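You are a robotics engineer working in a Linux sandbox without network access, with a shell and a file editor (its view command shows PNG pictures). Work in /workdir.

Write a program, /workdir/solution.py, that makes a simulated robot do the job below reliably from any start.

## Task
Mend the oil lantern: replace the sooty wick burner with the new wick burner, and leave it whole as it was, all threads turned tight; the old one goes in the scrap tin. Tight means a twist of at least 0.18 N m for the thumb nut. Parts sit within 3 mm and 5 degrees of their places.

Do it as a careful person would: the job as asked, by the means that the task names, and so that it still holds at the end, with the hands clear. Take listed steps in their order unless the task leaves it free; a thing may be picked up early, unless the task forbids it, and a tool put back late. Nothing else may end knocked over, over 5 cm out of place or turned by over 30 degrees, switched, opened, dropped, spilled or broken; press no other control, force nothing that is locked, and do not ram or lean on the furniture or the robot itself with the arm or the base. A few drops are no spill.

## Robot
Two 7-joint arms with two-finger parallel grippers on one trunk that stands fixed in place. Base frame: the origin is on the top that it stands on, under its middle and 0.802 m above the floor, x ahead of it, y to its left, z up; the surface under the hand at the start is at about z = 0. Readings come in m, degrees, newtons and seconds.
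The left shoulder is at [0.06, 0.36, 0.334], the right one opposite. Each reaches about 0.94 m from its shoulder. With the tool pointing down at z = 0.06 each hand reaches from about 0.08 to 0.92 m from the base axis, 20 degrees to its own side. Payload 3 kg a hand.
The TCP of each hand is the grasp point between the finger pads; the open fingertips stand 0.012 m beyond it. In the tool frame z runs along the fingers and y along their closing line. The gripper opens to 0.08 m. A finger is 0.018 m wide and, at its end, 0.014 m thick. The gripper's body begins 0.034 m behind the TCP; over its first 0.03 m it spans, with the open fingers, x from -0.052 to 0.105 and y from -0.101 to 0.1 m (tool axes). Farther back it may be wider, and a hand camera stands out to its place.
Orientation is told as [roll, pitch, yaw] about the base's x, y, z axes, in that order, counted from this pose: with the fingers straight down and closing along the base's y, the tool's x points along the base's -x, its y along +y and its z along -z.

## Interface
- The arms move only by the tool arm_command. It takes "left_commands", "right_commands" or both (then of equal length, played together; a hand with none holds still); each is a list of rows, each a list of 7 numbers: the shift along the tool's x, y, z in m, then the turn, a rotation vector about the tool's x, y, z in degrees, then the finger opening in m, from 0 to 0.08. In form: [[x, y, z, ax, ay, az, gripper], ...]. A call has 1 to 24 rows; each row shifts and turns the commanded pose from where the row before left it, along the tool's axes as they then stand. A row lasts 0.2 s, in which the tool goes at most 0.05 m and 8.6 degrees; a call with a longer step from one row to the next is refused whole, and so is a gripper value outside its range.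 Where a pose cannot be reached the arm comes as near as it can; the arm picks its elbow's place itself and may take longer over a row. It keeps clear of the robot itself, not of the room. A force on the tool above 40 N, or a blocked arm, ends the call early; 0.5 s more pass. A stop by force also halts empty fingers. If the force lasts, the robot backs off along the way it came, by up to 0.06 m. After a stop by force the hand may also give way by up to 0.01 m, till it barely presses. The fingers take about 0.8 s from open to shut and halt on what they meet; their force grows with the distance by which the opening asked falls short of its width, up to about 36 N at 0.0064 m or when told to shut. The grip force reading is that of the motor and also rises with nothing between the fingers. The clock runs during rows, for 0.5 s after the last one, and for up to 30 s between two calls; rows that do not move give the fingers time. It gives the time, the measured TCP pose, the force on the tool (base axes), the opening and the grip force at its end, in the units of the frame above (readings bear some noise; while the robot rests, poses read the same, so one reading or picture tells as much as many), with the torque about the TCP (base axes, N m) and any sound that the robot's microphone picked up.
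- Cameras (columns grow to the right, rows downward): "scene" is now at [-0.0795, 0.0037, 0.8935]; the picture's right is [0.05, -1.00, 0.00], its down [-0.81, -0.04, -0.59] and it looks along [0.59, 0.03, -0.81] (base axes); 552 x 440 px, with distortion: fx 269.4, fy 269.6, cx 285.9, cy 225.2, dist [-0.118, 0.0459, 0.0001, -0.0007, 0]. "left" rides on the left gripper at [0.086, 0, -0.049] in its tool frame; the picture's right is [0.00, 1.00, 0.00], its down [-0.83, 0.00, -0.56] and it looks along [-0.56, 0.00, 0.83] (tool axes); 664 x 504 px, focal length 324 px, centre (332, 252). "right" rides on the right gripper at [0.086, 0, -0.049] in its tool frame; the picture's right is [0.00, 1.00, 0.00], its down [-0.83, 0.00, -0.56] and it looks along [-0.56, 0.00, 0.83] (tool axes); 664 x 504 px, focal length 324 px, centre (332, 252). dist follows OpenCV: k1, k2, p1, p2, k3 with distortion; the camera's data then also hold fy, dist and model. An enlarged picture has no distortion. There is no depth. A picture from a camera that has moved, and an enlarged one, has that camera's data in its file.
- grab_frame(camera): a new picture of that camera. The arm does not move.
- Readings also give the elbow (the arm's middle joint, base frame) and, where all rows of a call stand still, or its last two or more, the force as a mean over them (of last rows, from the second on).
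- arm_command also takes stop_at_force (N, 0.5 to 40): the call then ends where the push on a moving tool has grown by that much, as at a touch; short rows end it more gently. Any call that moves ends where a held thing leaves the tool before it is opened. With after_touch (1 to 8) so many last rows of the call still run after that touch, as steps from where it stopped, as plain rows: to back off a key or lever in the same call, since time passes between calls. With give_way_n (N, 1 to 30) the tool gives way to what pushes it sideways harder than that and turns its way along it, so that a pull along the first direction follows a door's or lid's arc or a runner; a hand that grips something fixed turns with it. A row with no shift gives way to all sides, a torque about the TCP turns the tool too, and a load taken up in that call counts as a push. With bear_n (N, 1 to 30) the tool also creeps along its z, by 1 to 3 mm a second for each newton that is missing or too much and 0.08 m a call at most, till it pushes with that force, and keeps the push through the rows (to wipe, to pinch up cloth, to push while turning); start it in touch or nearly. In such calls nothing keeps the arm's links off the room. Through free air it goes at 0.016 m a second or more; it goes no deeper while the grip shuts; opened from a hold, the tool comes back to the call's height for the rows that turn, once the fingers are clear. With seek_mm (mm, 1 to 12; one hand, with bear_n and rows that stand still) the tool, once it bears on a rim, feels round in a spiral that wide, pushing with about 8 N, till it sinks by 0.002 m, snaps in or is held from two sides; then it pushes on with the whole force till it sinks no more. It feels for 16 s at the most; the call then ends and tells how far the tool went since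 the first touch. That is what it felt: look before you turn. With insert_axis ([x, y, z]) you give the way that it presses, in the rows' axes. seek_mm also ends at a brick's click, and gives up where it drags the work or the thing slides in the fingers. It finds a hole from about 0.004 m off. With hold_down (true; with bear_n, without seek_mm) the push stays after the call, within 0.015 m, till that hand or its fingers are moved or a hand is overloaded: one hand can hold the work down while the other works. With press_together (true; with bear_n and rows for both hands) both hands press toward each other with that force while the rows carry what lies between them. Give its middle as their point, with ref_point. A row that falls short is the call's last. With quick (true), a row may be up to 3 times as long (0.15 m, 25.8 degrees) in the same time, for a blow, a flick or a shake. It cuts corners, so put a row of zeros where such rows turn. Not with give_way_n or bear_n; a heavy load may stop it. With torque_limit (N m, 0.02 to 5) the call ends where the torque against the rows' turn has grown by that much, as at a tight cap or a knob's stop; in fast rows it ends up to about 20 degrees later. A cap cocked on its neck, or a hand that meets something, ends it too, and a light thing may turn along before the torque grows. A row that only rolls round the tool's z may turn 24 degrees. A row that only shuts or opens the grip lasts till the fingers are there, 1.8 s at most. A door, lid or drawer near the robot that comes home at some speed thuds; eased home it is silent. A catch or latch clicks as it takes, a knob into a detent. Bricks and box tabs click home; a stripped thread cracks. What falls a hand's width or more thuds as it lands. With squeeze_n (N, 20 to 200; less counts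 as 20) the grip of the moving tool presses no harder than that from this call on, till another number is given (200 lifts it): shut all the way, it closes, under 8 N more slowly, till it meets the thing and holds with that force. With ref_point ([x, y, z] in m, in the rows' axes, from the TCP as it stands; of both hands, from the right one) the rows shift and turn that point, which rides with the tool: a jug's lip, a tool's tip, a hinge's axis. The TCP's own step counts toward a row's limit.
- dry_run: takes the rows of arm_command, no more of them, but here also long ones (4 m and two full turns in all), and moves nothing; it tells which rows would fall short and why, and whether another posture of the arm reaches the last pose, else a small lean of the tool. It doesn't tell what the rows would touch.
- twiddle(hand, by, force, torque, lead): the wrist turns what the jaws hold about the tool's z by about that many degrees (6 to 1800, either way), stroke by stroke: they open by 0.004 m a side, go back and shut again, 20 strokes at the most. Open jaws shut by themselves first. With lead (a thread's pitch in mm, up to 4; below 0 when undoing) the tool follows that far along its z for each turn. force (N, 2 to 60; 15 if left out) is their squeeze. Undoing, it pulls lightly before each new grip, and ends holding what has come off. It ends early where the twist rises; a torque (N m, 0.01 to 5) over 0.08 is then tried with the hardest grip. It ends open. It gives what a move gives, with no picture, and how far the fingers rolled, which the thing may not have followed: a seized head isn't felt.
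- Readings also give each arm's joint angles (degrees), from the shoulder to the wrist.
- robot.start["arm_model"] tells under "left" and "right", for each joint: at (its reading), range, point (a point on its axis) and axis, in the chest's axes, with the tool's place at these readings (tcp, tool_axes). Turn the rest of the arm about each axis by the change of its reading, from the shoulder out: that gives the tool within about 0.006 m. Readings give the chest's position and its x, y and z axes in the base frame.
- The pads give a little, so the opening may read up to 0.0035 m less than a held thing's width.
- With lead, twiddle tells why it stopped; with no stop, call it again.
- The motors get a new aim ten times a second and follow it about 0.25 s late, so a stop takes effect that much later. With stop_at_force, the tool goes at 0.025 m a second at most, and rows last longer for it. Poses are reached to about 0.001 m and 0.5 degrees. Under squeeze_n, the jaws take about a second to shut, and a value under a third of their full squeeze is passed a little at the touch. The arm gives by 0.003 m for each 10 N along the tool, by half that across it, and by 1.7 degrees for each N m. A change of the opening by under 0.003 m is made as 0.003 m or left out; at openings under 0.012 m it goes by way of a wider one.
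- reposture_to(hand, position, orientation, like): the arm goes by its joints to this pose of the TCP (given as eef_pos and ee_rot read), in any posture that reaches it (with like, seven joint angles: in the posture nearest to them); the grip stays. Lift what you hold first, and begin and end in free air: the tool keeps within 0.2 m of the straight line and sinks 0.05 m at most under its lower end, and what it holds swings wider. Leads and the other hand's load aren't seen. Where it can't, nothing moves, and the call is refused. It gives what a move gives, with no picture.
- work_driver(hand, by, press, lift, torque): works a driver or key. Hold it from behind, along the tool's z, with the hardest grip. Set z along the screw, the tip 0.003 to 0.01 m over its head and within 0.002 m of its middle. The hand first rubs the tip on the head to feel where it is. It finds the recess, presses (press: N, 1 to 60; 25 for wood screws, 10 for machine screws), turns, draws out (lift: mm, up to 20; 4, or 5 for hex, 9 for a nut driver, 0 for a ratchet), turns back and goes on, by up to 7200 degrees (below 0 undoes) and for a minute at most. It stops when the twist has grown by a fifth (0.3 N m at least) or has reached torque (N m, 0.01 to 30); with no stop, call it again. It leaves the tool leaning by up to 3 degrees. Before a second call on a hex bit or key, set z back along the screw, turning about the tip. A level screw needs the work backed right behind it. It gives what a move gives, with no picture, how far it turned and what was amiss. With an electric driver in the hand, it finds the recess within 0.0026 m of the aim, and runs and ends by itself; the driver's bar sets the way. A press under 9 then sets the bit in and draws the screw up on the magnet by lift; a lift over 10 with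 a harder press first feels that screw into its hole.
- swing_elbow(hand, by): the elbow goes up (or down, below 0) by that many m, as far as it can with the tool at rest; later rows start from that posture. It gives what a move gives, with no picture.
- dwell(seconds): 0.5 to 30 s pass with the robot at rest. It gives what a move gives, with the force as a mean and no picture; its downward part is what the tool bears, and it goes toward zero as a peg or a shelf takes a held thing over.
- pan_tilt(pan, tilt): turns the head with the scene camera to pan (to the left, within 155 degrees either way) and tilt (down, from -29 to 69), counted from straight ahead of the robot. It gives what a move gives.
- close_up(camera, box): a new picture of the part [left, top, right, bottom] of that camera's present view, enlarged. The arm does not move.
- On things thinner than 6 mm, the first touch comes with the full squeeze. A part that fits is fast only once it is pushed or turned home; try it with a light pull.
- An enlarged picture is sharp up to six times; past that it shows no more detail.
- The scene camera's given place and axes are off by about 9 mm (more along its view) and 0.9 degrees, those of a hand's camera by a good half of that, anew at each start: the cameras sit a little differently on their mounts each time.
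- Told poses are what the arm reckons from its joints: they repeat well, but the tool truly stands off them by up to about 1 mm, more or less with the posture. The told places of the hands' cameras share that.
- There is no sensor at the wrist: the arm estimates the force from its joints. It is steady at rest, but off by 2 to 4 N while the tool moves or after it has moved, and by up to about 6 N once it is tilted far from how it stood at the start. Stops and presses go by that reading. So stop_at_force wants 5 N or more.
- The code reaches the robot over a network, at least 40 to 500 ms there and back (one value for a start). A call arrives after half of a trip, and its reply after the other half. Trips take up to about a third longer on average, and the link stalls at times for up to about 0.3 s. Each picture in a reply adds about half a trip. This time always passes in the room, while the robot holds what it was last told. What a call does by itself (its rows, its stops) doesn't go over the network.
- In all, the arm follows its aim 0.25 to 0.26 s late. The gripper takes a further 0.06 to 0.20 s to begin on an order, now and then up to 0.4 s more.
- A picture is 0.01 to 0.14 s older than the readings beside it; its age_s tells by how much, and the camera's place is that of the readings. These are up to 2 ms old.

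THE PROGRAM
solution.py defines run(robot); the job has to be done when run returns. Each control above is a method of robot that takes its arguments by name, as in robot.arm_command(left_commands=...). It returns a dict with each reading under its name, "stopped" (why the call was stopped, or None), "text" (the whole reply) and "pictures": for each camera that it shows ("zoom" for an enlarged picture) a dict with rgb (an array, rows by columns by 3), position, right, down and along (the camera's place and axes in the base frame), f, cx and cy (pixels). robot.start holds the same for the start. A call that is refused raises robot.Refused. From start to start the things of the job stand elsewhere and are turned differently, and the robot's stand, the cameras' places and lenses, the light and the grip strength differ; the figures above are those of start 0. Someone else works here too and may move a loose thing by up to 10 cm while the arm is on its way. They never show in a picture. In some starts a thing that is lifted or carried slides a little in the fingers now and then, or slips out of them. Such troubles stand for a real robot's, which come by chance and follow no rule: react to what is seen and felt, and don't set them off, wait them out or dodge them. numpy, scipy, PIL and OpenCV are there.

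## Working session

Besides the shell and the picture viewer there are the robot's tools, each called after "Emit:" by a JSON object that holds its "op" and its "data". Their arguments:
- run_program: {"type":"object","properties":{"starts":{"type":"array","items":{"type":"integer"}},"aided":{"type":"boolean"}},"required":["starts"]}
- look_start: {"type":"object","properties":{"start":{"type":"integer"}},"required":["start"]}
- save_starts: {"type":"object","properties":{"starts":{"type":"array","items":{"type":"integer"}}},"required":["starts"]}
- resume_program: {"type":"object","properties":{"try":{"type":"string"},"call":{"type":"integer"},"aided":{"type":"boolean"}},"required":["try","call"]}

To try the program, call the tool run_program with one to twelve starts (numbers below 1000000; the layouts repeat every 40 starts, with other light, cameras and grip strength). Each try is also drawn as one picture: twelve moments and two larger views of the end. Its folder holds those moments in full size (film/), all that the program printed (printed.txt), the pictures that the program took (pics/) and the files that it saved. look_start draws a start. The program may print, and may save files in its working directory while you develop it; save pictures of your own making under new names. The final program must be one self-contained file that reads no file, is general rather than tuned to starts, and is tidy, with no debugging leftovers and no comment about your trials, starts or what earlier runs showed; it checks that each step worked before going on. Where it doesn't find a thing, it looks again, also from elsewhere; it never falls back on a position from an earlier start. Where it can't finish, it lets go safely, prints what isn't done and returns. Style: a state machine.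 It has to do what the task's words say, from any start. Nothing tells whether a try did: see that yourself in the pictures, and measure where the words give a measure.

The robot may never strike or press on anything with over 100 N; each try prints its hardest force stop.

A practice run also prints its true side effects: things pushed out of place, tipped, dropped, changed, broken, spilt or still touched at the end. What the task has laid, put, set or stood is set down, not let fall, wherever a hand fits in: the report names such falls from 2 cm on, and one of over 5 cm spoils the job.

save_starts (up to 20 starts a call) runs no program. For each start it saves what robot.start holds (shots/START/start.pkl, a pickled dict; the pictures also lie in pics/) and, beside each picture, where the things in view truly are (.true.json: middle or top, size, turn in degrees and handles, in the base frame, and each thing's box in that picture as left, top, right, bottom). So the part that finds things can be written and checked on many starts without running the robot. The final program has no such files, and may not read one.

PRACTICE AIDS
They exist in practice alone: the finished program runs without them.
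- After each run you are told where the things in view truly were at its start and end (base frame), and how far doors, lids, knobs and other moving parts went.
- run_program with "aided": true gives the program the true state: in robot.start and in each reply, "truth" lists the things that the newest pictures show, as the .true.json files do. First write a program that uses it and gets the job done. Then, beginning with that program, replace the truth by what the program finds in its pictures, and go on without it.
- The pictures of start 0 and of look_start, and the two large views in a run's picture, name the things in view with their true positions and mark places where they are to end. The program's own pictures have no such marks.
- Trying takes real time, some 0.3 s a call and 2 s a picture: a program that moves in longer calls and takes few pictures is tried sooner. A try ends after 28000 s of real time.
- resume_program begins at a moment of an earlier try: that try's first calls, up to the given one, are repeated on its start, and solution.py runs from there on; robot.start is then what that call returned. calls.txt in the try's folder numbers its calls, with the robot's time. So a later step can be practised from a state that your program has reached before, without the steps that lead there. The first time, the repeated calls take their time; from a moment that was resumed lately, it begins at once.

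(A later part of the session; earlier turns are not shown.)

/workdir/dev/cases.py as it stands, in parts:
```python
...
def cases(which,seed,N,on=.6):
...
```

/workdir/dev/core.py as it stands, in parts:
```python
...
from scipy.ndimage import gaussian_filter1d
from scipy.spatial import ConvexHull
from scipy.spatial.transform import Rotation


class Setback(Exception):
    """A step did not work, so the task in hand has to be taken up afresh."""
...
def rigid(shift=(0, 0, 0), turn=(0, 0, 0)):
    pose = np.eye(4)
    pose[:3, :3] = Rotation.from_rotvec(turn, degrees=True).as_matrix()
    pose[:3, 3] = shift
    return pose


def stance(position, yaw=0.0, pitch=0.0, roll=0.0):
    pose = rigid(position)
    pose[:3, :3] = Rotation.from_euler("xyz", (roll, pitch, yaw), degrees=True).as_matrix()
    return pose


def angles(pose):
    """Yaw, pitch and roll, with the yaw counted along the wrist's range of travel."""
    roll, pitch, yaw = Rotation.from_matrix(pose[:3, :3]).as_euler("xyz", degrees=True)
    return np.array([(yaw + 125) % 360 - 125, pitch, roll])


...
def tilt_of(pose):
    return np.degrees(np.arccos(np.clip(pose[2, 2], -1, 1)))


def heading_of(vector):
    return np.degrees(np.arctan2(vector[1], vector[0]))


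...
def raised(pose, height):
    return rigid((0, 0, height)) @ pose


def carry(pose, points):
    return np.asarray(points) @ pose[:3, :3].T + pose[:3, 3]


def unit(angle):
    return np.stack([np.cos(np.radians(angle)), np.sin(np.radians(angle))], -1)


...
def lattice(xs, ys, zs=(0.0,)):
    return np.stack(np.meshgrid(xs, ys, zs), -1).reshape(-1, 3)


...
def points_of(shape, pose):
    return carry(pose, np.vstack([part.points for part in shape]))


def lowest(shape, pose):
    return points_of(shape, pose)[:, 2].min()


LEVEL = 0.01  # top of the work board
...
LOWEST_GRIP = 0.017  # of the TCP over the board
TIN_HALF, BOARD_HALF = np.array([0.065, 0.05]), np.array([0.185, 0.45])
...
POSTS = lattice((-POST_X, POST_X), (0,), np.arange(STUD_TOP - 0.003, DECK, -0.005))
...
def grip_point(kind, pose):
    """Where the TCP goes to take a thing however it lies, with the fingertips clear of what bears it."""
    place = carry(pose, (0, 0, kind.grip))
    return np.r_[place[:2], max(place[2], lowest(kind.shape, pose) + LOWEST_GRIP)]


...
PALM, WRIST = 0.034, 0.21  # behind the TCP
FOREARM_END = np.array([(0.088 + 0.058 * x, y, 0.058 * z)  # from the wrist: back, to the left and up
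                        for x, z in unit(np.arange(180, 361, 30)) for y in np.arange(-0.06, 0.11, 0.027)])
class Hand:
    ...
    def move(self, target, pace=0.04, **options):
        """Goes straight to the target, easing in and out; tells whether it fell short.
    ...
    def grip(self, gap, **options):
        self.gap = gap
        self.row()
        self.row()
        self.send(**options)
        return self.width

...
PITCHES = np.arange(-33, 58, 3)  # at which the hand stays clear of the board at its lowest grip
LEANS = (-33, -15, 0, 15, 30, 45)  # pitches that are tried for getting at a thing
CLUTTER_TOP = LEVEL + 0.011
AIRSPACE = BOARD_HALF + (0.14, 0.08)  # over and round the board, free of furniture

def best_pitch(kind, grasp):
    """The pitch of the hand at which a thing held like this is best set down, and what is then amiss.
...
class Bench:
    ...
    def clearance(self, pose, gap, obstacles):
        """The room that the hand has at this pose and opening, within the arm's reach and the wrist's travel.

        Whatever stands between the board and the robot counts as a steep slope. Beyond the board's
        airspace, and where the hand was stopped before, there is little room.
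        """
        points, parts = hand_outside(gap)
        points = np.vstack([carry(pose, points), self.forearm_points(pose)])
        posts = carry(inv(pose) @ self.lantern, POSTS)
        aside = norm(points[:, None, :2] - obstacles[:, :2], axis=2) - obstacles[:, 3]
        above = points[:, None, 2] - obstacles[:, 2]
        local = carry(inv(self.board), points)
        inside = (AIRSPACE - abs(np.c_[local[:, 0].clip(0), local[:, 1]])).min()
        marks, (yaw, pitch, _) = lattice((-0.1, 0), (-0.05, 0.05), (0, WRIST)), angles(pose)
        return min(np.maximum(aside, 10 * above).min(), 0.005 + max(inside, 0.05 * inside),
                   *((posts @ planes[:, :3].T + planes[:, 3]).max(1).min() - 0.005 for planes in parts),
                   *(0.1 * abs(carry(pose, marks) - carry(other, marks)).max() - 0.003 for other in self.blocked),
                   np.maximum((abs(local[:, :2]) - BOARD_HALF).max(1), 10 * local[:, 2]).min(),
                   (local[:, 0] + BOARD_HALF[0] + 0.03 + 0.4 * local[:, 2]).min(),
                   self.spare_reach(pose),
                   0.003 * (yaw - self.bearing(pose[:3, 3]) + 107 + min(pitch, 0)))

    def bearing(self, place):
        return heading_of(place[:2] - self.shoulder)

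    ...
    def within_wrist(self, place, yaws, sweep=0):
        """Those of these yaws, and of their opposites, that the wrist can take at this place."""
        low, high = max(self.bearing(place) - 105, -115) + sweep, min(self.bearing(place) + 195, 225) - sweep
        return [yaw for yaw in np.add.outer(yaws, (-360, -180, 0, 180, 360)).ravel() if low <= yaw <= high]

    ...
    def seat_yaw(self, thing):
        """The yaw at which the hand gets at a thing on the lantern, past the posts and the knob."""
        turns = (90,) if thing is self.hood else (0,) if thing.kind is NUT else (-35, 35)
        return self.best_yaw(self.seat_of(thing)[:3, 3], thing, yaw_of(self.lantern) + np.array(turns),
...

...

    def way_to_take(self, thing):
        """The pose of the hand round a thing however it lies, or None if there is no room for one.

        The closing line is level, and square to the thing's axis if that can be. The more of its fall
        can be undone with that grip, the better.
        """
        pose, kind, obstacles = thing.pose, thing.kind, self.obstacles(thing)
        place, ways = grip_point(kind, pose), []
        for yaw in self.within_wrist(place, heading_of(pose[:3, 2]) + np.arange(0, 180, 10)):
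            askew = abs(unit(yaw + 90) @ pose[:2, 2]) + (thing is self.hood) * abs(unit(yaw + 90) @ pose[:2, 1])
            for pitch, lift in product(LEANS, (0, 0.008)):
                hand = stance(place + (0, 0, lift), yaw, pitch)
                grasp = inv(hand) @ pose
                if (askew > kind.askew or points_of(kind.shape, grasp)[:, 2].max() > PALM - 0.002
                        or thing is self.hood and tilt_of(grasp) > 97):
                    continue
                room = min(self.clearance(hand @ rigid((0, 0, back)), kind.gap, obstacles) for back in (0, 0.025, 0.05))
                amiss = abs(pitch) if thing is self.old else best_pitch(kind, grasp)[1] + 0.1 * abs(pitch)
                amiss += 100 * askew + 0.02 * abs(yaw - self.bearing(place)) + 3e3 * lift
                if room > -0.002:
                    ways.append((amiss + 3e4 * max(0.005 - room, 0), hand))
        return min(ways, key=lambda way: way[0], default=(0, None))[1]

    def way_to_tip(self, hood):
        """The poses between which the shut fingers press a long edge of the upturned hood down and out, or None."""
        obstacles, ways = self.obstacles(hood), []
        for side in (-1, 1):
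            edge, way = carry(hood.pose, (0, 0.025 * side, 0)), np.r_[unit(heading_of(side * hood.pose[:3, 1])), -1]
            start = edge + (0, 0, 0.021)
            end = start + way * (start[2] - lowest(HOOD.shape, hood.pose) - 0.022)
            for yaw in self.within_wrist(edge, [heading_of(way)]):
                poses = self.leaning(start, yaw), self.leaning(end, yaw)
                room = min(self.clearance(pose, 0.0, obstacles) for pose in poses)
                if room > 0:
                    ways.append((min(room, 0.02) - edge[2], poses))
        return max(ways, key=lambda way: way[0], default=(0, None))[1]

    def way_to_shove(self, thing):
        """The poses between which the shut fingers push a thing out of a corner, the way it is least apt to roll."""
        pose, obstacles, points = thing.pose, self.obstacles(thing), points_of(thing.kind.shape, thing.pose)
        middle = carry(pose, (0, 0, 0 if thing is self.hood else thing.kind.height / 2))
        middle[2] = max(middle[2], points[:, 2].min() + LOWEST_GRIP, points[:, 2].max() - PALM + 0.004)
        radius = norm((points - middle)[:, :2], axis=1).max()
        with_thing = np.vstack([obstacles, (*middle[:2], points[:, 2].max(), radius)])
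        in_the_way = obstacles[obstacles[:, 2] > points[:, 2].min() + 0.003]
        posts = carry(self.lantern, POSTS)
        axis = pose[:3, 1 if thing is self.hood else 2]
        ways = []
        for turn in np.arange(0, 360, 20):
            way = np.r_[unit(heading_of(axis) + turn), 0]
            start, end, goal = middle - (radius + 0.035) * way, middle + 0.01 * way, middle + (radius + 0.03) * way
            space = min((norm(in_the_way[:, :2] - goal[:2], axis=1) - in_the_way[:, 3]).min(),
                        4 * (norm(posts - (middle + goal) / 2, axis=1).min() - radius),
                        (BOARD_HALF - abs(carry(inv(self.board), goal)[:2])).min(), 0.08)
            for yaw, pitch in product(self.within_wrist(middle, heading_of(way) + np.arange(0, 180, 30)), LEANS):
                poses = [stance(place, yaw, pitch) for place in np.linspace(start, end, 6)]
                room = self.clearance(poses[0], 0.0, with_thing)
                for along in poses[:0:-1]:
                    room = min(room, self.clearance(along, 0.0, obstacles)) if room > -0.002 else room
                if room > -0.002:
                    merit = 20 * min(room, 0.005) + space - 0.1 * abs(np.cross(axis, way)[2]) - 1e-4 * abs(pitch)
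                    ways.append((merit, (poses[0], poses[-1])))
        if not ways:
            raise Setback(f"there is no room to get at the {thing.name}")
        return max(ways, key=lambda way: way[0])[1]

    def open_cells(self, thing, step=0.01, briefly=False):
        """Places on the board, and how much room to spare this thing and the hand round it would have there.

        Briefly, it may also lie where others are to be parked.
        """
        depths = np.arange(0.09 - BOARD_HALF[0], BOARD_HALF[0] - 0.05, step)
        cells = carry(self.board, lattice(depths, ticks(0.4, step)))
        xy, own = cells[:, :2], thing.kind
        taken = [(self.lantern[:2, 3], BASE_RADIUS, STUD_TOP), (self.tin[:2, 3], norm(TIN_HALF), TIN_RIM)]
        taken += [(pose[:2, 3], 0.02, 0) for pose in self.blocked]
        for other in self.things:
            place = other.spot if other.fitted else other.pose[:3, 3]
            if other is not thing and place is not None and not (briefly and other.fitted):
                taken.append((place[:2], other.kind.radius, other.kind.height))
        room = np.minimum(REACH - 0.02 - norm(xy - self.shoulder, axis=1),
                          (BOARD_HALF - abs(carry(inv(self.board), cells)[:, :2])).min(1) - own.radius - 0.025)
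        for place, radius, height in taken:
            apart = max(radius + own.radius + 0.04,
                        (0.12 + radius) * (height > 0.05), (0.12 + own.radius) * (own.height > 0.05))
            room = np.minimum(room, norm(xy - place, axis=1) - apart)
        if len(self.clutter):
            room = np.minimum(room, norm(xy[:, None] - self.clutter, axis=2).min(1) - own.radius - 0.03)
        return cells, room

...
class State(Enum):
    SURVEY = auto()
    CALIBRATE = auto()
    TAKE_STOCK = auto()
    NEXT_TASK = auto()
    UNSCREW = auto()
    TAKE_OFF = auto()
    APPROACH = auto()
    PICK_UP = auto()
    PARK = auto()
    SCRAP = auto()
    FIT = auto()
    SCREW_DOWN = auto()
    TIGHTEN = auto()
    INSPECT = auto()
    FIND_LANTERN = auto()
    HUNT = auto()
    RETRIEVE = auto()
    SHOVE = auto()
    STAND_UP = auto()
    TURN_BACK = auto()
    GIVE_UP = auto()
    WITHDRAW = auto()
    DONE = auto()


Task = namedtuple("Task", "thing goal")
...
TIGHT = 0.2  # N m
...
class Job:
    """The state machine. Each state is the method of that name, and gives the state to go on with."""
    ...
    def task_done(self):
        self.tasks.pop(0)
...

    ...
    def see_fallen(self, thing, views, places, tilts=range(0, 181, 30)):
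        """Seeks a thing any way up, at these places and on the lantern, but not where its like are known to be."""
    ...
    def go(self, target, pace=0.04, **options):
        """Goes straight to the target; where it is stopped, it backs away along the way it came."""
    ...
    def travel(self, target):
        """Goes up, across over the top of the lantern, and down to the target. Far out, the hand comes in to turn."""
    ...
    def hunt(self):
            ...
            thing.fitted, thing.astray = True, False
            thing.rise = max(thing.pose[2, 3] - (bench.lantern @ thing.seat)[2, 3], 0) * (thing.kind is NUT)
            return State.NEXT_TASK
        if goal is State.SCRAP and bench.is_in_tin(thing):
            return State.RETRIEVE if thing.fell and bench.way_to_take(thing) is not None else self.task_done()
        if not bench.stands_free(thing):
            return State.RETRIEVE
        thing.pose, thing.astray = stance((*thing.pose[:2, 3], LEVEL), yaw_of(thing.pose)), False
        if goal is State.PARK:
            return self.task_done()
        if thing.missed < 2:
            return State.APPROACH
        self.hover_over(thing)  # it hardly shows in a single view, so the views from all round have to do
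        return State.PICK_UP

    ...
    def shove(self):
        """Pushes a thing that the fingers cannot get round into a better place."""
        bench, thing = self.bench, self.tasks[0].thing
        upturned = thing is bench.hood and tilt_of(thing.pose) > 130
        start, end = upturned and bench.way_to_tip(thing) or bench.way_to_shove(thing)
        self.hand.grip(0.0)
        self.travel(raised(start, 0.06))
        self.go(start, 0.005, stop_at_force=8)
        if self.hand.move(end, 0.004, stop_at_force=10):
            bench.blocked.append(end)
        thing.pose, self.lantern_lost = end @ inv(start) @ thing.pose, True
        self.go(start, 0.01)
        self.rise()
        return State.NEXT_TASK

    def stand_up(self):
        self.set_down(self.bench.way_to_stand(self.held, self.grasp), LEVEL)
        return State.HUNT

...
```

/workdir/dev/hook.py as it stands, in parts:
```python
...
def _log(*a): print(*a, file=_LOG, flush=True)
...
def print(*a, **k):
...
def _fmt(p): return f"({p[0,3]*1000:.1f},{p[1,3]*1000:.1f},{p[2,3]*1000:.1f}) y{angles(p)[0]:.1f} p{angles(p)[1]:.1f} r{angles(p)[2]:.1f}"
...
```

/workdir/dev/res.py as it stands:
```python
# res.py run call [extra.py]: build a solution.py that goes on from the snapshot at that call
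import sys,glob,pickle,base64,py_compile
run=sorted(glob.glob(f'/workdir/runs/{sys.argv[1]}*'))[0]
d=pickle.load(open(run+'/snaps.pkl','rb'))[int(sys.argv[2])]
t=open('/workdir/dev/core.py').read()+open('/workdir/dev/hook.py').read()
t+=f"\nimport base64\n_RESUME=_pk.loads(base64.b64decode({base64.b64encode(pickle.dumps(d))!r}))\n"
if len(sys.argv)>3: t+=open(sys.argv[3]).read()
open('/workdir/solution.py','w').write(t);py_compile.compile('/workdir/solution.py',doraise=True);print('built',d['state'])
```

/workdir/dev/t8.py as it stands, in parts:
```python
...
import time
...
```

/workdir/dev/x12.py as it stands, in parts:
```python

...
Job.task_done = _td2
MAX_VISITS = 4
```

```bash
cd /workdir/dev; python3 - <<'EOF'
t=open('core.py').read()
t=t.replace('''LEANS = (-33, -15, 0, 15, 30, 45)  #''','''LEANS = (-33, -24, -15, -7, 0, 7, 15, 24, 33, 45)  #''')
a=t.index('    def way_to_take(self, thing):'); b=t.index('    def way_to_tip(self, hood):')
t=t[:a]+'''    def way_to_take(self, thing):
        """The pose of the hand round a thing however it lies, or None if there is no room for one.

        The closing line is level, and square to the thing's axis if that can be. The more of its fall
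        can be undone with that grip, the better. A burner may also be taken nearer to its foot.
        """
        pose, kind, obstacles = thing.pose, thing.kind, self.obstacles(thing)
        place, ways = grip_point(kind, pose), []
        shifts = [(0, 0, lift) - down * pose[:3, 2] * (1, 1, 0)
                  for lift in (0, 0.008) for down in (0, 0.005, 0.01) if not down or thing in (self.old, self.new)]
        for yaw in self.within_wrist(place, heading_of(pose[:3, 2]) + np.arange(0, 180, 7.5)):
            askew = abs(unit(yaw + 90) @ pose[:2, 2]) + (thing is self.hood) * abs(unit(yaw + 90) @ pose[:2, 1])
            for pitch, shift in product(LEANS, shifts):
                hand = stance(place + shift, yaw, pitch)
                grasp = inv(hand) @ pose
                if (askew > kind.askew or points_of(kind.shape, grasp)[:, 2].max() > PALM - 0.002
                        or thing is self.hood and tilt_of(grasp) > 97):
                    continue
                room = self.room_along([hand @ rigid((0, 0, back)) for back in (0, 0.025, 0.05)], kind.gap, obstacles)
                amiss = abs(pitch) if thing is self.old else best_pitch(kind, grasp)[1] + 0.1 * abs(pitch)
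                amiss += 100 * askew + 0.02 * abs(yaw - self.bearing(place)) + 3e3 * norm(shift)
                if room > SNUG:
                    ways.append((amiss + 3e4 * max(0.005 - room, 0), hand))
        return min(ways, key=lambda way: way[0], default=(0, None))[1]

'''+t[b:]
a=t.index('    def way_to_shove(self, thing):'); b=t.index('    def open_cells(')
t=t[:a]+'''    def way_to_shove(self, thing):
        """The poses between which the shut fingers push a thing out of a corner, or None.

        The push goes toward the open, the way the thing is least apt to roll, and as far as there is room.
        """
        pose, obstacles, points = thing.pose, self.obstacles(thing), points_of(thing.kind.shape, thing.pose)
        middle = carry(pose, (0, 0, 0 if thing is self.hood else thing.kind.height / 2))
        middle[2] = max(middle[2], points[:, 2].min() + LOWEST_GRIP, points[:, 2].max() - PALM + 0.004)
        radius = norm((points - middle)[:, :2], axis=1).max()
        with_thing = np.vstack([obstacles, np.c_[points[::3], np.full(len(points[::3]), 0.003)]])
        in_the_way = obstacles[obstacles[:, 2] > points[:, 2].min() + 0.003]
        posts = carry(self.lantern, POSTS)
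        axis = pose[:3, 1 if thing is self.hood else 2]
        ways = []
        for turn in np.arange(0, 360, 20):
            way = np.r_[unit(heading_of(axis) + turn), 0]
            goal = middle + (radius + 0.03) * way
            space = min((norm(in_the_way[:, :2] - goal[:2], axis=1) - in_the_way[:, 3]).min(),
                        4 * (norm(posts - (middle + goal) / 2, axis=1).min() - radius),
                        (BOARD_HALF - abs(carry(inv(self.board), goal)[:2])).min(), 0.08)
            for yaw, pitch in product(self.within_wrist(middle, heading_of(way) + np.arange(0, 180, 30)), LEANS):
                tips = carry(stance(middle, yaw, pitch), FINGERTIPS)
                touch = middle + ((points @ way).min() - (tips @ way).max()) * way
                poses = [stance(touch + push * way, yaw, pitch) for push in np.arange(-0.008, 0.045, 0.008)]
                room = self.room_along(poses[2::-1], 0.0, obstacles)
                room = min(room, self.clearance(poses[0], 0.0, with_thing)) if room > SNUG else room
                for steps, end in enumerate(poses[2:]):
                    room = min(room, self.clearance(end, 0.0, obstacles)) if room > SNUG else room
                    if room > SNUG:
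                        merit = 20 * min(room, 0.004) + space - 0.1 * abs(np.cross(axis, way)[2]) - 1e-4 * abs(pitch)
                        ways.append((merit + 0.03 * steps, (poses[0], end)))
        return max(ways, key=lambda way: way[0], default=(0, None))[1]

'''+t[b:]
t=t.replace('''    def bearing(self, place):''','''    def room_along(self, poses, gap, obstacles):
        """The least room at any of these poses; once that is too little, the rest are not looked at."""
        room = np.inf
        for pose in poses:
            if room > SNUG:
                room = min(room, self.clearance(pose, gap, obstacles))
        return room

    def bearing(self, place):''')
t=t.replace('''CLUTTER_TOP = LEVEL + 0.011
''','''SNUG = -0.002  # room with which the hand just gets by, as its outside is drawn a little large
CLUTTER_TOP = LEVEL + 0.011
''')
t=t.replace('''FOREARM_END = np''','''FINGERTIPS = lattice((-0.009, 0.009), (-0.018, 0.018), (-0.012,))  # when shut
FOREARM_END = np''')
open('core.py','w').write(t)
EOF
cat > t34.py <<'EOF'
from cases import *
C=collections.Counter()
for b,th,top,name in cases(sys.argv[1],int(sys.argv[2]),int(sys.argv[3]),float(sys.argv[4])):
    if len(sys.argv)>5:
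        for o in (*b.nuts,b.hood,b.chimney):
            if o is not th and o.fitted: o.fitted=False; o.pose=stance(o.spot,0); o.rise=0
    t=time.time(); res='take' if b.way_to_take(th) is not None else 'shove'; extra='%.1fs'%(time.time()-t)
    if res=='shove':
        w=b.way_to_shove(th)
        if w is None: res='none'
        else: s,e=w; extra+=f" way {heading_of((inv(b.lantern)@e-inv(b.lantern)@s)[:3,3]):.0f} push {norm((e-s)[:3,3])-.008:.3f} hand {angles(inv(b.lantern)@e).round()}"
        print(res,name,extra,'%.1fs'%(time.time()-t),flush=True)
    C[res,'on' if top else 'by']+=1
print(sorted(C.items()))
EOF
(timeout 570 python3 t34.py old 1 50 .8 > /tmp/a.txt 2>&1 &) ; timeout 570 python3 t34.py nut 2 60 0.15 strip > /tmp/b.txt 2>&1; sleep 5; cat /tmp/b.txt; echo; cat /tmp/a.txt
```

```text
shove _start113 at [94. 61.] tilt 90 head -144 yaw-bearing 84 dist 0.56 5.6s way 156 push 0.008 hand [-114.    7.    0.] 13.7s
shove _start110 at [ 95. -15.] tilt 180 head -142 yaw-bearing 31 dist 0.78 3.2s way -102 push 0.008 hand [78. 45.  0.] 9.2s
shove 0_start84 at [-48. -19.] tilt 180 head -103 yaw-bearing 79 dist 0.58 5.7s way 57 push 0.024 hand [ 87. -33.  -0.] 18.9s
shove _start110 at [ 91. -59.] tilt 25 head 97 yaw-bearing 31 dist 0.80 2.2s way 57 push 0.008 hand [147.   7.   0.] 5.4s
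shove 0_start85 at [90.  7.] tilt 180 head -39 yaw-bearing 76 dist 0.61 3.0s way -119 push 0.024 hand [-29.  24.   0.] 9.3s
none _start107 at [-80.  44.] tilt 180 head 96 yaw-bearing 20 dist 0.46 3.2s 8.8s
[(('none', 'by'), 1), (('shove', 'by'), 4), (('shove', 'on'), 1), (('take', 'by'), 48), (('take', 'on'), 6)]

shove _start105 at [ 81. -28.] tilt 90 head 112 yaw-bearing 48 dist 0.79 4.4s way -128 push 0.008 hand [52. 33.  0.] 9.5s
shove 0_start94 at [-3. -3.] tilt 90 head -101 yaw-bearing 42 dist 0.65 5.4s way 79 push 0.016 hand [-101.   45.    0.] 16.8s
shove _start118 at [ 30. -24.] tilt 110 head 152 yaw-bearing 110 dist 0.66 6.5s way 132 push 0.024 hand [-48.  33.  -0.] 20.4s
shove 1_start96 at [ 39. -22.] tilt 90 head -62 yaw-bearing 51 dist 0.70 5.7s way 118 push 0.008 hand [-122.    0.    0.] 16.9s
shove _start110 at [-19.  14.] tilt 81 head 2 yaw-bearing 31 dist 0.65 3.8s way -58 push 0.032 hand [-88. -33.   0.] 16.7s
shove 1_start98 at [-12. -14.] tilt 81 head 137 yaw-bearing 69 dist 0.65 3.7s way 57 push 0.032 hand [ 87. -33.  -0.] 14.9s
shove 0_start83 at [ 25. -26.] tilt 100 head -132 yaw-bearing 54 dist 0.70 6.7s way 28 push 0.040 hand [-92.  24.   0.] 18.5s
shove 0_start85 at [-1. 15.] tilt 81 head -85 yaw-bearing 79 dist 0.55 5.4s way -85 push 0.032 hand [185.  -7.   0.] 16.7s
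shove 0_start93 at [ 5. 17.] tilt 90 head 102 yaw-bearing 90 dist 0.58 4.1s way -78 push 0.032 hand [192.   0.   0.] 13.9s
shove 0_start93 at [21. -5.] tilt 90 head 106 yaw-bearing 90 dist 0.60 3.8s way 106 push 0.016 hand [-104.   45.    0.] 14.5s
```

```bash
sleep 170; cat /tmp/a.txt | tail -n +11
```

```text
shove _start100 at [15. -3.] tilt 100 head -166 yaw-bearing 64 dist 0.62 3.6s way 54 push 0.024 hand [-96.  45.   0.] 10.6s
shove 1_start95 at [-22.  -2.] tilt 75 head 52 yaw-bearing 77 dist 0.57 7.1s way 52 push 0.008 hand [ 82. -33.  -0.] 18.4s
shove _start108 at [19.  5.] tilt 100 head 63 yaw-bearing 127 dist 0.59 5.6s way 63 push 0.024 hand [-87.  45.  -0.] 17.9s
shove _start109 at [ 35. -10.] tilt 75 head -17 yaw-bearing 111 dist 0.64 7.4s way 143 push 0.016 hand [ 83. -33.  -0.] 23.6s
shove 0_start90 at [ 47. -19.] tilt 100 head 8 yaw-bearing 75 dist 0.64 6.3s way 28 push 0.016 hand [-92.  24.   0.] 23.0s
shove 0_start84 at [92. 13.] tilt 90 head -63 yaw-bearing 81 dist 0.55 2.8s way 137 push 0.032 hand [-43.  33.  -0.] 11.8s
[(('shove', 'by'), 2), (('shove', 'on'), 14), (('take', 'by'), 5), (('take', 'on'), 29)]
```

```bash
cd /workdir/dev; python3 - <<'EOF'
t=open('core.py').read()
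a=t.index('    def way_to_shove(self, thing):'); b=t.index('    def open_cells(')
t=t[:a]+'''    def way_to_shove(self, thing):
        """The poses between which the shut fingers push a thing out of a corner, or None.

        The push goes toward the open, the way the thing is least apt to roll, and as far as there is room.
        """
        pose, obstacles, points = thing.pose, self.obstacles(thing), points_of(thing.kind.shape, thing.pose)
        middle = carry(pose, (0, 0, 0 if thing is self.hood else thing.kind.height / 2))
        middle[2] = max(middle[2], points[:, 2].min() + LOWEST_GRIP, points[:, 2].max() - PALM + 0.004)
        with_thing = np.vstack([obstacles, np.c_[points, np.full(len(points), 0.005)]])
        in_the_way = obstacles[obstacles[:, 2] > points[:, 2].min() + 0.003]
        axis, pushes, ways = pose[:3, 1 if thing is self.hood else 2], np.arange(0.008, 0.045, 0.008), []
        for turn in np.arange(0, 360, 20):
            way = np.r_[unit(heading_of(axis) + turn), 0]
            goals = middle + np.outer(pushes + 0.015, way)
            off_posts = np.minimum.accumulate(
                [cdist(points + push * way, carry(self.lantern, POSTS)).min() - 0.008 for push in pushes])
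            space = np.min([(cdist(goals[:, :2], in_the_way[:, :2]) - in_the_way[:, 3]).min(1), 15 * off_posts,
                            (BOARD_HALF - abs(carry(inv(self.board), goals)[:, :2])).min(1)], 0)
            worths = np.minimum(space, 0.06) + pushes - 0.1 * abs(np.cross(axis, way)[2])
            for yaw, pitch in product(self.within_wrist(middle, heading_of(way) + np.arange(0, 180, 30)), LEANS):
                tips = carry(stance(middle, yaw, pitch), FINGERTIPS)
                touch = stance(middle + ((points @ way).min() - (tips @ way).max()) * way, yaw, pitch)
                start = rigid(-0.012 * way) @ touch
                room = self.clearance(touch, 0.0, obstacles)
                room = min(room, self.clearance(start, 0.0, with_thing)) if room > SNUG else room
                for push, worth in zip(pushes, worths):
                    end = rigid(push * way) @ touch
                    room = min(room, self.clearance(end, 0.0, obstacles)) if room > SNUG else room
                    if room > SNUG:
                        ways.append((worth + 15 * min(room, 0.004) - 1e-4 * abs(pitch), (start, end)))
        return max(ways, key=lambda way: way[0], default=(0, None))[1]

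'''+t[b:]
t=t.replace('''from scipy.spatial import ConvexHull
''','''from scipy.spatial import ConvexHull
from scipy.spatial.distance import cdist
''')
t=t.replace('''        aside = norm(points[:, None, :2] - obstacles[:, :2], axis=2) - obstacles[:, 3]''','''        aside = cdist(points[:, :2], obstacles[:, :2]) - obstacles[:, 3]''')
a=t.index('    def room_along('); b=t.index('    def bearing(')
t=t[:a]+t[b:]
t=t.replace('''                room = self.room_along([hand @ rigid((0, 0, back)) for back in (0, 0.025, 0.05)], kind.gap, obstacles)
                amiss = abs(pitch) if thing is self.old else best_pitch(kind, grasp)[1] + 0.1 * abs(pitch)
                amiss += 100 * askew + 0.02 * abs(yaw - self.bearing(place)) + 3e3 * norm(shift)
                if room > SNUG:
                    ways''','''                room = min(self.clearance(hand @ rigid((0, 0, back)), kind.gap, obstacles) for back in (0, 0.025, 0.05))
                if room > SNUG:
                    amiss = abs(pitch) if thing is self.old else best_pitch(kind, grasp)[1] + 0.1 * abs(pitch)
                    amiss += 100 * askew + 0.02 * abs(yaw - self.bearing(place)) + 3e3 * norm(shift)
                    ways''')
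t=t.replace('''    SHOVE = auto()
''','''    SHOVE = auto()
    STRIP = auto()
''')
t=t.replace('''        start, end = upturned and bench.way_to_tip(thing) or bench.way_to_shove(thing)
''','''        way = upturned and bench.way_to_tip(thing) or bench.way_to_shove(thing)
        if bench.hood.fitted and (way is None or self.visits[State.SHOVE] > 4):
            return State.STRIP
        if way is None:
            raise Setback(f"there is no room to get at the {thing.name}")
        start, end = way
''')
t=t.replace('''    def stand_up(self):''','''    def strip(self):
        """Plans to take off whatever keeps the hand from a stray nut, to fetch it, and to go on from there."""
        bench, nut = self.bench, self.tasks[0].thing
        cover = [thing for thing in (*bench.nuts, bench.hood, bench.chimney) if thing.fitted]
        self.tasks = [*(Task(thing, State.PARK) for thing in (*cover, nut)),
                      *(task for task in self.tasks if task.thing in (bench.old, bench.new)),
                      *(Task(thing, State.FIT) for thing in (bench.chimney, bench.hood, *bench.nuts))]
        self.visits.clear()
        raise Setback(f"the {nut.name} lies too close to the lantern, which is taken apart first")

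    def stand_up(self):''')
t=t.replace('''        if goal is State.PARK:
            return self.task_done()
        if thing.missed''','''        if goal is State.PARK and norm((thing.pose - bench.lantern)[:2, 3]) > 0.1 + thing.kind.radius + 0.03:
            return self.task_done()
        if thing.missed''')
open('core.py','w').write(t)
EOF
sed -i 's/norm((e-s)\[:3,3\])-.008/norm((e-s)[:3,3])-.012/' t34.py
(timeout 570 python3 t34.py old 1 50 .8 > /tmp/a.txt 2>&1 &) ; timeout 570 python3 t34.py nut 2 60 0.15 > /tmp/b.txt 2>&1; sleep 5; cat /tmp/b.txt; echo; cat /tmp/a.txt
```

```text
shove _start113 at [94. 61.] tilt 90 head -144 yaw-bearing 84 dist 0.56 5.0s way 116 push 0.008 hand [-34.  45.   0.] 7.7s
none _start112 at [-13.  81.] tilt 180 head -123 yaw-bearing 32 dist 0.50 3.9s 7.7s
none _start104 at [ 67. -79.] tilt 90 head 158 yaw-bearing 45 dist 0.80 3.1s 6.0s
none _start107 at [-92.  61.] tilt 180 head 71 yaw-bearing 20 dist 0.44 2.2s 4.0s
shove _start118 at [79. 68.] tilt 25 head 7 yaw-bearing 104 dist 0.57 2.2s way -93 push 0.008 hand [207.   7.   0.] 4.1s
none _start113 at [-9. 42.] tilt 90 head -33 yaw-bearing 84 dist 0.56 4.3s 7.9s
none _start104 at [ 35. -39.] tilt 90 head -74 yaw-bearing 45 dist 0.73 4.4s 9.8s
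none _start110 at [ 95. -15.] tilt 180 head -142 yaw-bearing 31 dist 0.78 3.2s 5.9s
none 0_start84 at [-48. -19.] tilt 180 head -103 yaw-bearing 79 dist 0.58 7.4s 11.6s
none _start106 at [ 51. -19.] tilt 180 head 88 yaw-bearing 9 dist 0.54 7.0s 11.1s
none _start110 at [ 91. -59.] tilt 25 head 97 yaw-bearing 31 dist 0.80 1.5s 2.9s
none 0_start92 at [ -3. -83.] tilt 180 head 15 yaw-bearing 69 dist 0.79 2.1s 3.9s
shove _start116 at [ 90. -15.] tilt 180 head 124 yaw-bearing 82 dist 0.61 2.4s way -136 push 0.008 hand [-16.  45.   0.] 4.5s
shove 0_start85 at [90.  7.] tilt 180 head -39 yaw-bearing 76 dist 0.61 2.6s way -139 push 0.008 hand [-19.  45.   0.] 4.7s
shove _start112 at [  3. 119.] tilt 180 head -144 yaw-bearing 32 dist 0.50 2.3s way -144 push 0.008 hand [126. -15.   0.] 4.1s
shove _start109 at [-59. -57.] tilt 25 head 177 yaw-bearing 108 dist 0.73 2.2s way 17 push 0.008 hand [47. -7.  0.] 4.0s
shove 0_start91 at [ 82. -33.] tilt 90 head -138 yaw-bearing 88 dist 0.55 2.7s way -178 push 0.008 hand [-28.  45.  -0.] 5.3s
shove _start112 at [37. 78.] tilt 25 head 110 yaw-bearing 32 dist 0.55 3.1s way 170 push 0.008 hand [20. 45. -0.] 6.3s
none _start107 at [-80.  44.] tilt 180 head 96 yaw-bearing 20 dist 0.46 4.3s 7.3s
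shove 0_start87 at [20. 43.] tilt 180 head 20 yaw-bearing 23 dist 0.63 2.8s way -120 push 0.008 hand [-90. -24.   0.] 5.3s
none _start100 at [-2. 40.] tilt 90 head 80 yaw-bearing 62 dist 0.57 2.3s 4.2s
shove _start103 at [ 87. -31.] tilt 180 head 155 yaw-bearing 59 dist 0.69 2.0s way 135 push 0.008 hand [15. 24. -0.] 4.1s
shove _start104 at [ 33. -78.] tilt 90 head 137 yaw-bearing 45 dist 0.77 2.2s way 17 push 0.008 hand [77. -7. -0.] 4.1s
none _start105 at [ 33. -78.] tilt 25 head -66 yaw-bearing 45 dist 0.77 1.9s 3.8s
shove _start115 at [37. 29.] tilt 90 head 148 yaw-bearing 17 dist 0.64 2.7s way -112 push 0.008 hand [-82. -33.   0.] 5.3s
[(('none', 'by'), 8), (('none', 'on'), 5), (('shove', 'by'), 10), (('shove', 'on'), 2), (('take', 'by'), 35)]

shove _start105 at [ 81. -28.] tilt 90 head 112 yaw-bearing 48 dist 0.79 5.5s way -128 push 0.008 hand [52. 33.  0.] 8.4s
shove 0_start94 at [-3. -3.] tilt 90 head -101 yaw-bearing 42 dist 0.65 5.3s way 79 push 0.008 hand [-101.   33.    0.] 7.9s
shove _start118 at [ 30. -24.] tilt 110 head 152 yaw-bearing 110 dist 0.66 5.2s way 152 push 0.008 hand [-28.  33.  -0.] 9.4s
shove 1_start96 at [ 39. -22.] tilt 90 head -62 yaw-bearing 51 dist 0.70 3.4s way 118 push 0.008 hand [-122.    0.    0.] 6.0s
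shove _start110 at [-19.  14.] tilt 81 head 2 yaw-bearing 31 dist 0.65 4.0s way -38 push 0.016 hand [-98. -33.   0.] 8.9s
shove 1_start98 at [-12. -14.] tilt 81 head 137 yaw-bearing 69 dist 0.65 2.5s way 137 push 0.008 hand [-73.  24.  -0.] 5.5s
shove 0_start83 at [ 25. -26.] tilt 100 head -132 yaw-bearing 54 dist 0.70 4.0s way 48 push 0.008 hand [-102.    7.    0.] 6.8s
shove 0_start85 at [-1. 15.] tilt 81 head -85 yaw-bearing 79 dist 0.55 4.4s way -85 push 0.008 hand [-85.  -7.   0.] 8.6s
shove 0_start93 at [ 5. 17.] tilt 90 head 102 yaw-bearing 90 dist 0.58 2.7s way -78 push 0.032 hand [192.   0.   0.] 5.4s
shove 0_start93 at [21. -5.] tilt 90 head 106 yaw-bearing 90 dist 0.60 4.6s way 106 push 0.008 hand [-74.  33.  -0.] 9.4s
shove _start100 at [15. -3.] tilt 100 head -166 yaw-bearing 64 dist 0.62 3.3s way 114 push 0.008 hand [ 84. -33.  -0.] 5.5s
shove 1_start95 at [-22.  -2.] tilt 75 head 52 yaw-bearing 77 dist 0.57 5.1s way 52 push 0.008 hand [ 82. -33.  -0.] 7.8s
shove _start108 at [19.  5.] tilt 100 head 63 yaw-bearing 127 dist 0.59 5.0s way 63 push 0.024 hand [-87.  45.  -0.] 11.3s
shove _start109 at [ 35. -10.] tilt 75 head -17 yaw-bearing 111 dist 0.64 5.4s way 143 push 0.016 hand [ 83. -33.  -0.] 9.2s
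```

```bash
cd /workdir/dev; python3 - <<'EOF'
t=open('core.py').read()
t=t.replace("worths = np.minimum(space, 0.06) + pushes - 0.1 * abs(np.cross(axis, way)[2])","worths = np.minimum(space, 0.06) + 3 * pushes - 0.05 * abs(np.cross(axis, way)[2])")
t=t.replace("ways.append((worth + 15 * min(room, 0.004) - 1e-4 * abs(pitch), (start, end)))","ways.append((worth + 8 * min(room, 0.004) - 1e-4 * abs(pitch), (start, end)))")
open('core.py','w').write(t)
EOF
cat > x13.py <<'EOF'

# test: the held burner is dropped on the lantern again and again
_DROPS = [7]; _rng = None
_scrap = Job.scrap
def _scrap2(s):
    global _rng
    if _rng is None: _rng = np.random.default_rng(int(s.bench.lantern[0, 3] * 1e4) + 1)
    if not _DROPS[0]: return _scrap(s)
    _DROPS[0] -= 1; s.visits.clear(); s.setbacks = 0; s.bench.blocked = []; s.doubtful = []
    b, th = s.bench, s.held
    yaw = b.seat_yaw(th); c = b.lantern[:3, 3]
    low = (s.hand.aim[2, 3] - lowest(th.kind.shape, stance(s.hand.aim[:3, 3], yaw) @ s.grasp))
    if _rng.uniform() < 0.5:
        target = stance((c[0], c[1], 0.0603 + low + _rng.uniform(0.004, 0.02)), yaw) @ rigid((_rng.choice([-1, 1]) * 0.005, 0, 0))
    else:
        target = stance((*(c[:2] + _rng.uniform(0.004, 0.016) * unit(_rng.uniform(0, 360))), 0.14), _rng.choice(b.within_wrist(c, [_rng.uniform(0, 180)])))
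    s.travel(raised(target, max(0.2 - target[2, 3], 0))); s.go(target, 0.01, stop_at_force=8)
    s.hand.grip(0.06); s.hand.move(raised(s.hand.aim, 0.2 - s.hand.aim[2, 3])); s.hand.grip(0.0)
    _log('TESTDROP', _fmt(target))
    s.held, th.pose, th.astray, th.fell = None, target @ s.grasp, True, True
    return State.NEXT_TASK
Job.scrap = _scrap2
_td = Job.task_done
def _td2(s):
    last = s.tasks[0].thing is s.bench.old
    r = _td(s); return State.WITHDRAW if last else r
Job.task_done = _td2
EOF
sed -i 's/^MAX_VISITS = 4$//' x12.py; python3 res.py 056_start12008 264 x12.py
```

```text
built take_off
```

Emit:
{"op": "resume_program", "data": {"try": "055_start12008", "call": 283, "aided": true}}

```text
start 12008: the program ran to its end; ended at 799 s after 71 calls; force stops 0; side effects: none; picture: runs/058_start12008/film.png
truly, at the start (base frame, m): lantern base middle [0.588, -0.051, 0.088], turned 82.0 degrees; new wick burner middle [0.684, -0.234, 0.033], turned -71.0 degrees; glass chimney middle [0.588, -0.051, 0.1], turned 82.0 degrees; lantern hood middle [0.588, -0.051, 0.17], turned 82.0 degrees; thumb nut middle [0.58, -0.102, 0.163], turned 82.0 degrees; thumb nut middle [0.596, 0.001, 0.163], turned 82.0 degrees; sooty wick burner middle [0.588, -0.051, 0.073], turned 82.0 degrees; scrap tin top [0.647, 0.159, 0.014], turned 90.0 degrees; grey work board middle [0.631, -0.171, 0.01], turned 90.0 degrees; scrap tin middle [0.647, 0.159, 0.025], turned 90.0 degrees; lantern leaflet middle [0.281, -0.119, 0.133], turned 99.0 degrees
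truly, at the end (base frame, m): lantern base middle [0.583, -0.046, 0.088], turned 85.0 degrees; new wick burner middle [0.683, -0.234, 0.033], turned -71.0 degrees; glass chimney middle [0.536, -0.281, 0.06], turned 43.0 degrees; lantern hood middle [0.586, -0.431, 0.029], turned 82.0 degrees; thumb nut middle [0.736, -0.172, 0.018], turned -88.0 degrees; thumb nut middle [0.756, -0.252, 0.018], turned 74.0 degrees; sooty wick burner middle [0.655, 0.16, 0.029], turned 77.0 degrees; scrap tin top [0.647, 0.159, 0.014], turned 90.0 degrees; lantern leaflet middle [0.281, -0.119, 0.133], turned 99.0 degrees
```

```bash
cd /workdir/dev; cat > lg2.sh <<'EOF'
#!/bin/sh
# condensed story of a run: states, setbacks, sightings, stops
grep -E "^== (RETRIEVE|SHOVE|STRIP|STAND|SCRAP|GIVE|PICK|TAKE_OFF|PARK|FIT|UNSC|TIGHT|INSP|TURN)|^!!!!|TESTDROP|see_fallen.locate|stopped|Stopped|force on|Trace|Error" /workdir/runs/$1*/log.txt | sed -E 's/ +\[[0-9]+\] see_fallen.locate \[[0-9, ]+\] \([^)]*\) y[^q]*q/   seen q/; s/ J[-0-9,]+//' | cut -c1-${2:-170}
EOF
sh lg2.sh 058; grep -n -A12 "^== SHOVE" ../runs/058*/log.txt | cut -c1-220 | head -40
```

```text
   seen q0.82 5.9s tilt81 head98 mid[581. -21.  74.]
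== RETRIEVE sooty burner t=635 call 19
== SHOVE sooty burner t=635 call 19
   seen q0.79 5.6s tilt81 head104 mid[573. -22.  74.]
== RETRIEVE sooty burner t=722 call 47
== SCRAP sooty burner t=752 call 54
#60 768s r 21r (648.5,159.3,31.8) y-0.5 p-4.5 r3.9 e[0.  0.4 7.1] [-0.1  0.  -0.1] F[1.6 1.7 0.7] Tz-0.16 w32.3/0 stop5 stopped in row 17 : the force on the tool changed 
   seen q0.83 3.9s tilt90 head-13 mid[655. 159.  29.]
31:== SHOVE sooty burner t=635 call 19
32-#20 648s r 2r (641.3,-60.7,202.5) y165.8 p-0.0 r0.2 e[ 0.  -0.1 -0.4] [ 0.3 -0.1  0.1] F[0.9 0.2 0.5] Tz0.0 w0.0/0 J5,28,25,102,-15,53,-130  
33-#21 652s r 17r (633.0,-60.0,202.8) y77.1 p22.5 r0.1 e[-0.4  0.2  0.5] [ 0.2 -0.1 -0.1] F[-1.8  1.5  0.4] Tz0.04 w0.0/0 J27,34,7,87,-20,76,-37  
34-#22 656s r 17r (624.6,-59.4,203.0) y-11.5 p45.0 r0.0 e[-0.3 -0.4 -0.8] [-0.2 -0.1 -0.2] F[-1.6 -0.4  0.4] Tz-0.23 w0.0/0 J19,52,3,59,21,108,32  
35-#23 658s r 6r (624.6,-59.4,134.1) y-11.5 p45.0 r-0.0 e[-0.1  0.3 -0.1] [-0.1 -0.1 -0.2] F[-0.3 -0.6  0.6] Tz0.08 w0.0/0 J19,57,2,60,21,102,30  
36-#24 662s r 16r (624.6,-59.3,74.0) y-11.5 p45.0 r-0.0 e[-0.   0.5  0.5] [ 0.4 -0.   0.4] F[ 0.2 -0.1  1.1] Tz-0.04 w0.0/0 J19,63,3,59,20,98,28 stop8 
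37-#25 665s r 11r (603.6,-40.8,74.0) y-11.5 p45.0 r-0.0 e[ 0.4  0.3 -0.3] [ 0.4 -0.   0.4] F[-0.4 -0.6 -0.1] Tz-0.16 w0.0/0 J22,59,1,65,23,94,28 stop10 
38-#26 667s r 7r (624.6,-59.4,74.0) y-11.5 p45.0 r-0.0 e[-0.7  0.1 -0. ] [-0.2 -0.1 -0.4] F[-0.8 -0.3 -0.2] Tz-0.03 w0.0/0 J20,63,1,59,22,98,28  
39-#27 669s r 8r (624.3,-59.3,203.0) y-11.6 p45.0 r-0.2 e[ 0.6 -0.2  0.8] [-0.3  0.1 -0.2] F[0.1 0.5 1.1] Tz-0.13 w0.0/0 J19,53,2,58,22,108,32  
40-== NEXT_TASK sooty burner t=669 call 27
41-#28 671s r 2r (624.6,-59.4,203.4) y-11.8 p45.0 r-0.3 e[ 0.3 -0.1  0.1] [-0.1  0.1 -0.1] F[0.1 0.5 1. ] Tz-0.11 w47.7/48 J19,53,2,58,22,108,32  
42-== FIND_LANTERN sooty burner t=671 call 28
43-#29 674s r 12r (470.0,30.0,420.0) y-0.0 p-0.0 r-0.0 e[ 0.5  0.1 -0. ] [-0.2  0.3  0. ] F[-0.9  0.1 -0.3] Tz-0.16 w47.7/48 J38,1,6,104,0,75,44  
```

```bash
cd /workdir/dev; sed -i 's/_DROPS = \[7\]/_DROPS = [6]/' x13.py; cat ex.sh; sh ex.sh x13.py
```

```text
#!/bin/sh
cd /workdir/dev && cat core.py hook.py $1 > ../solution.py && python3 -m py_compile ../solution.py && echo built
built
```

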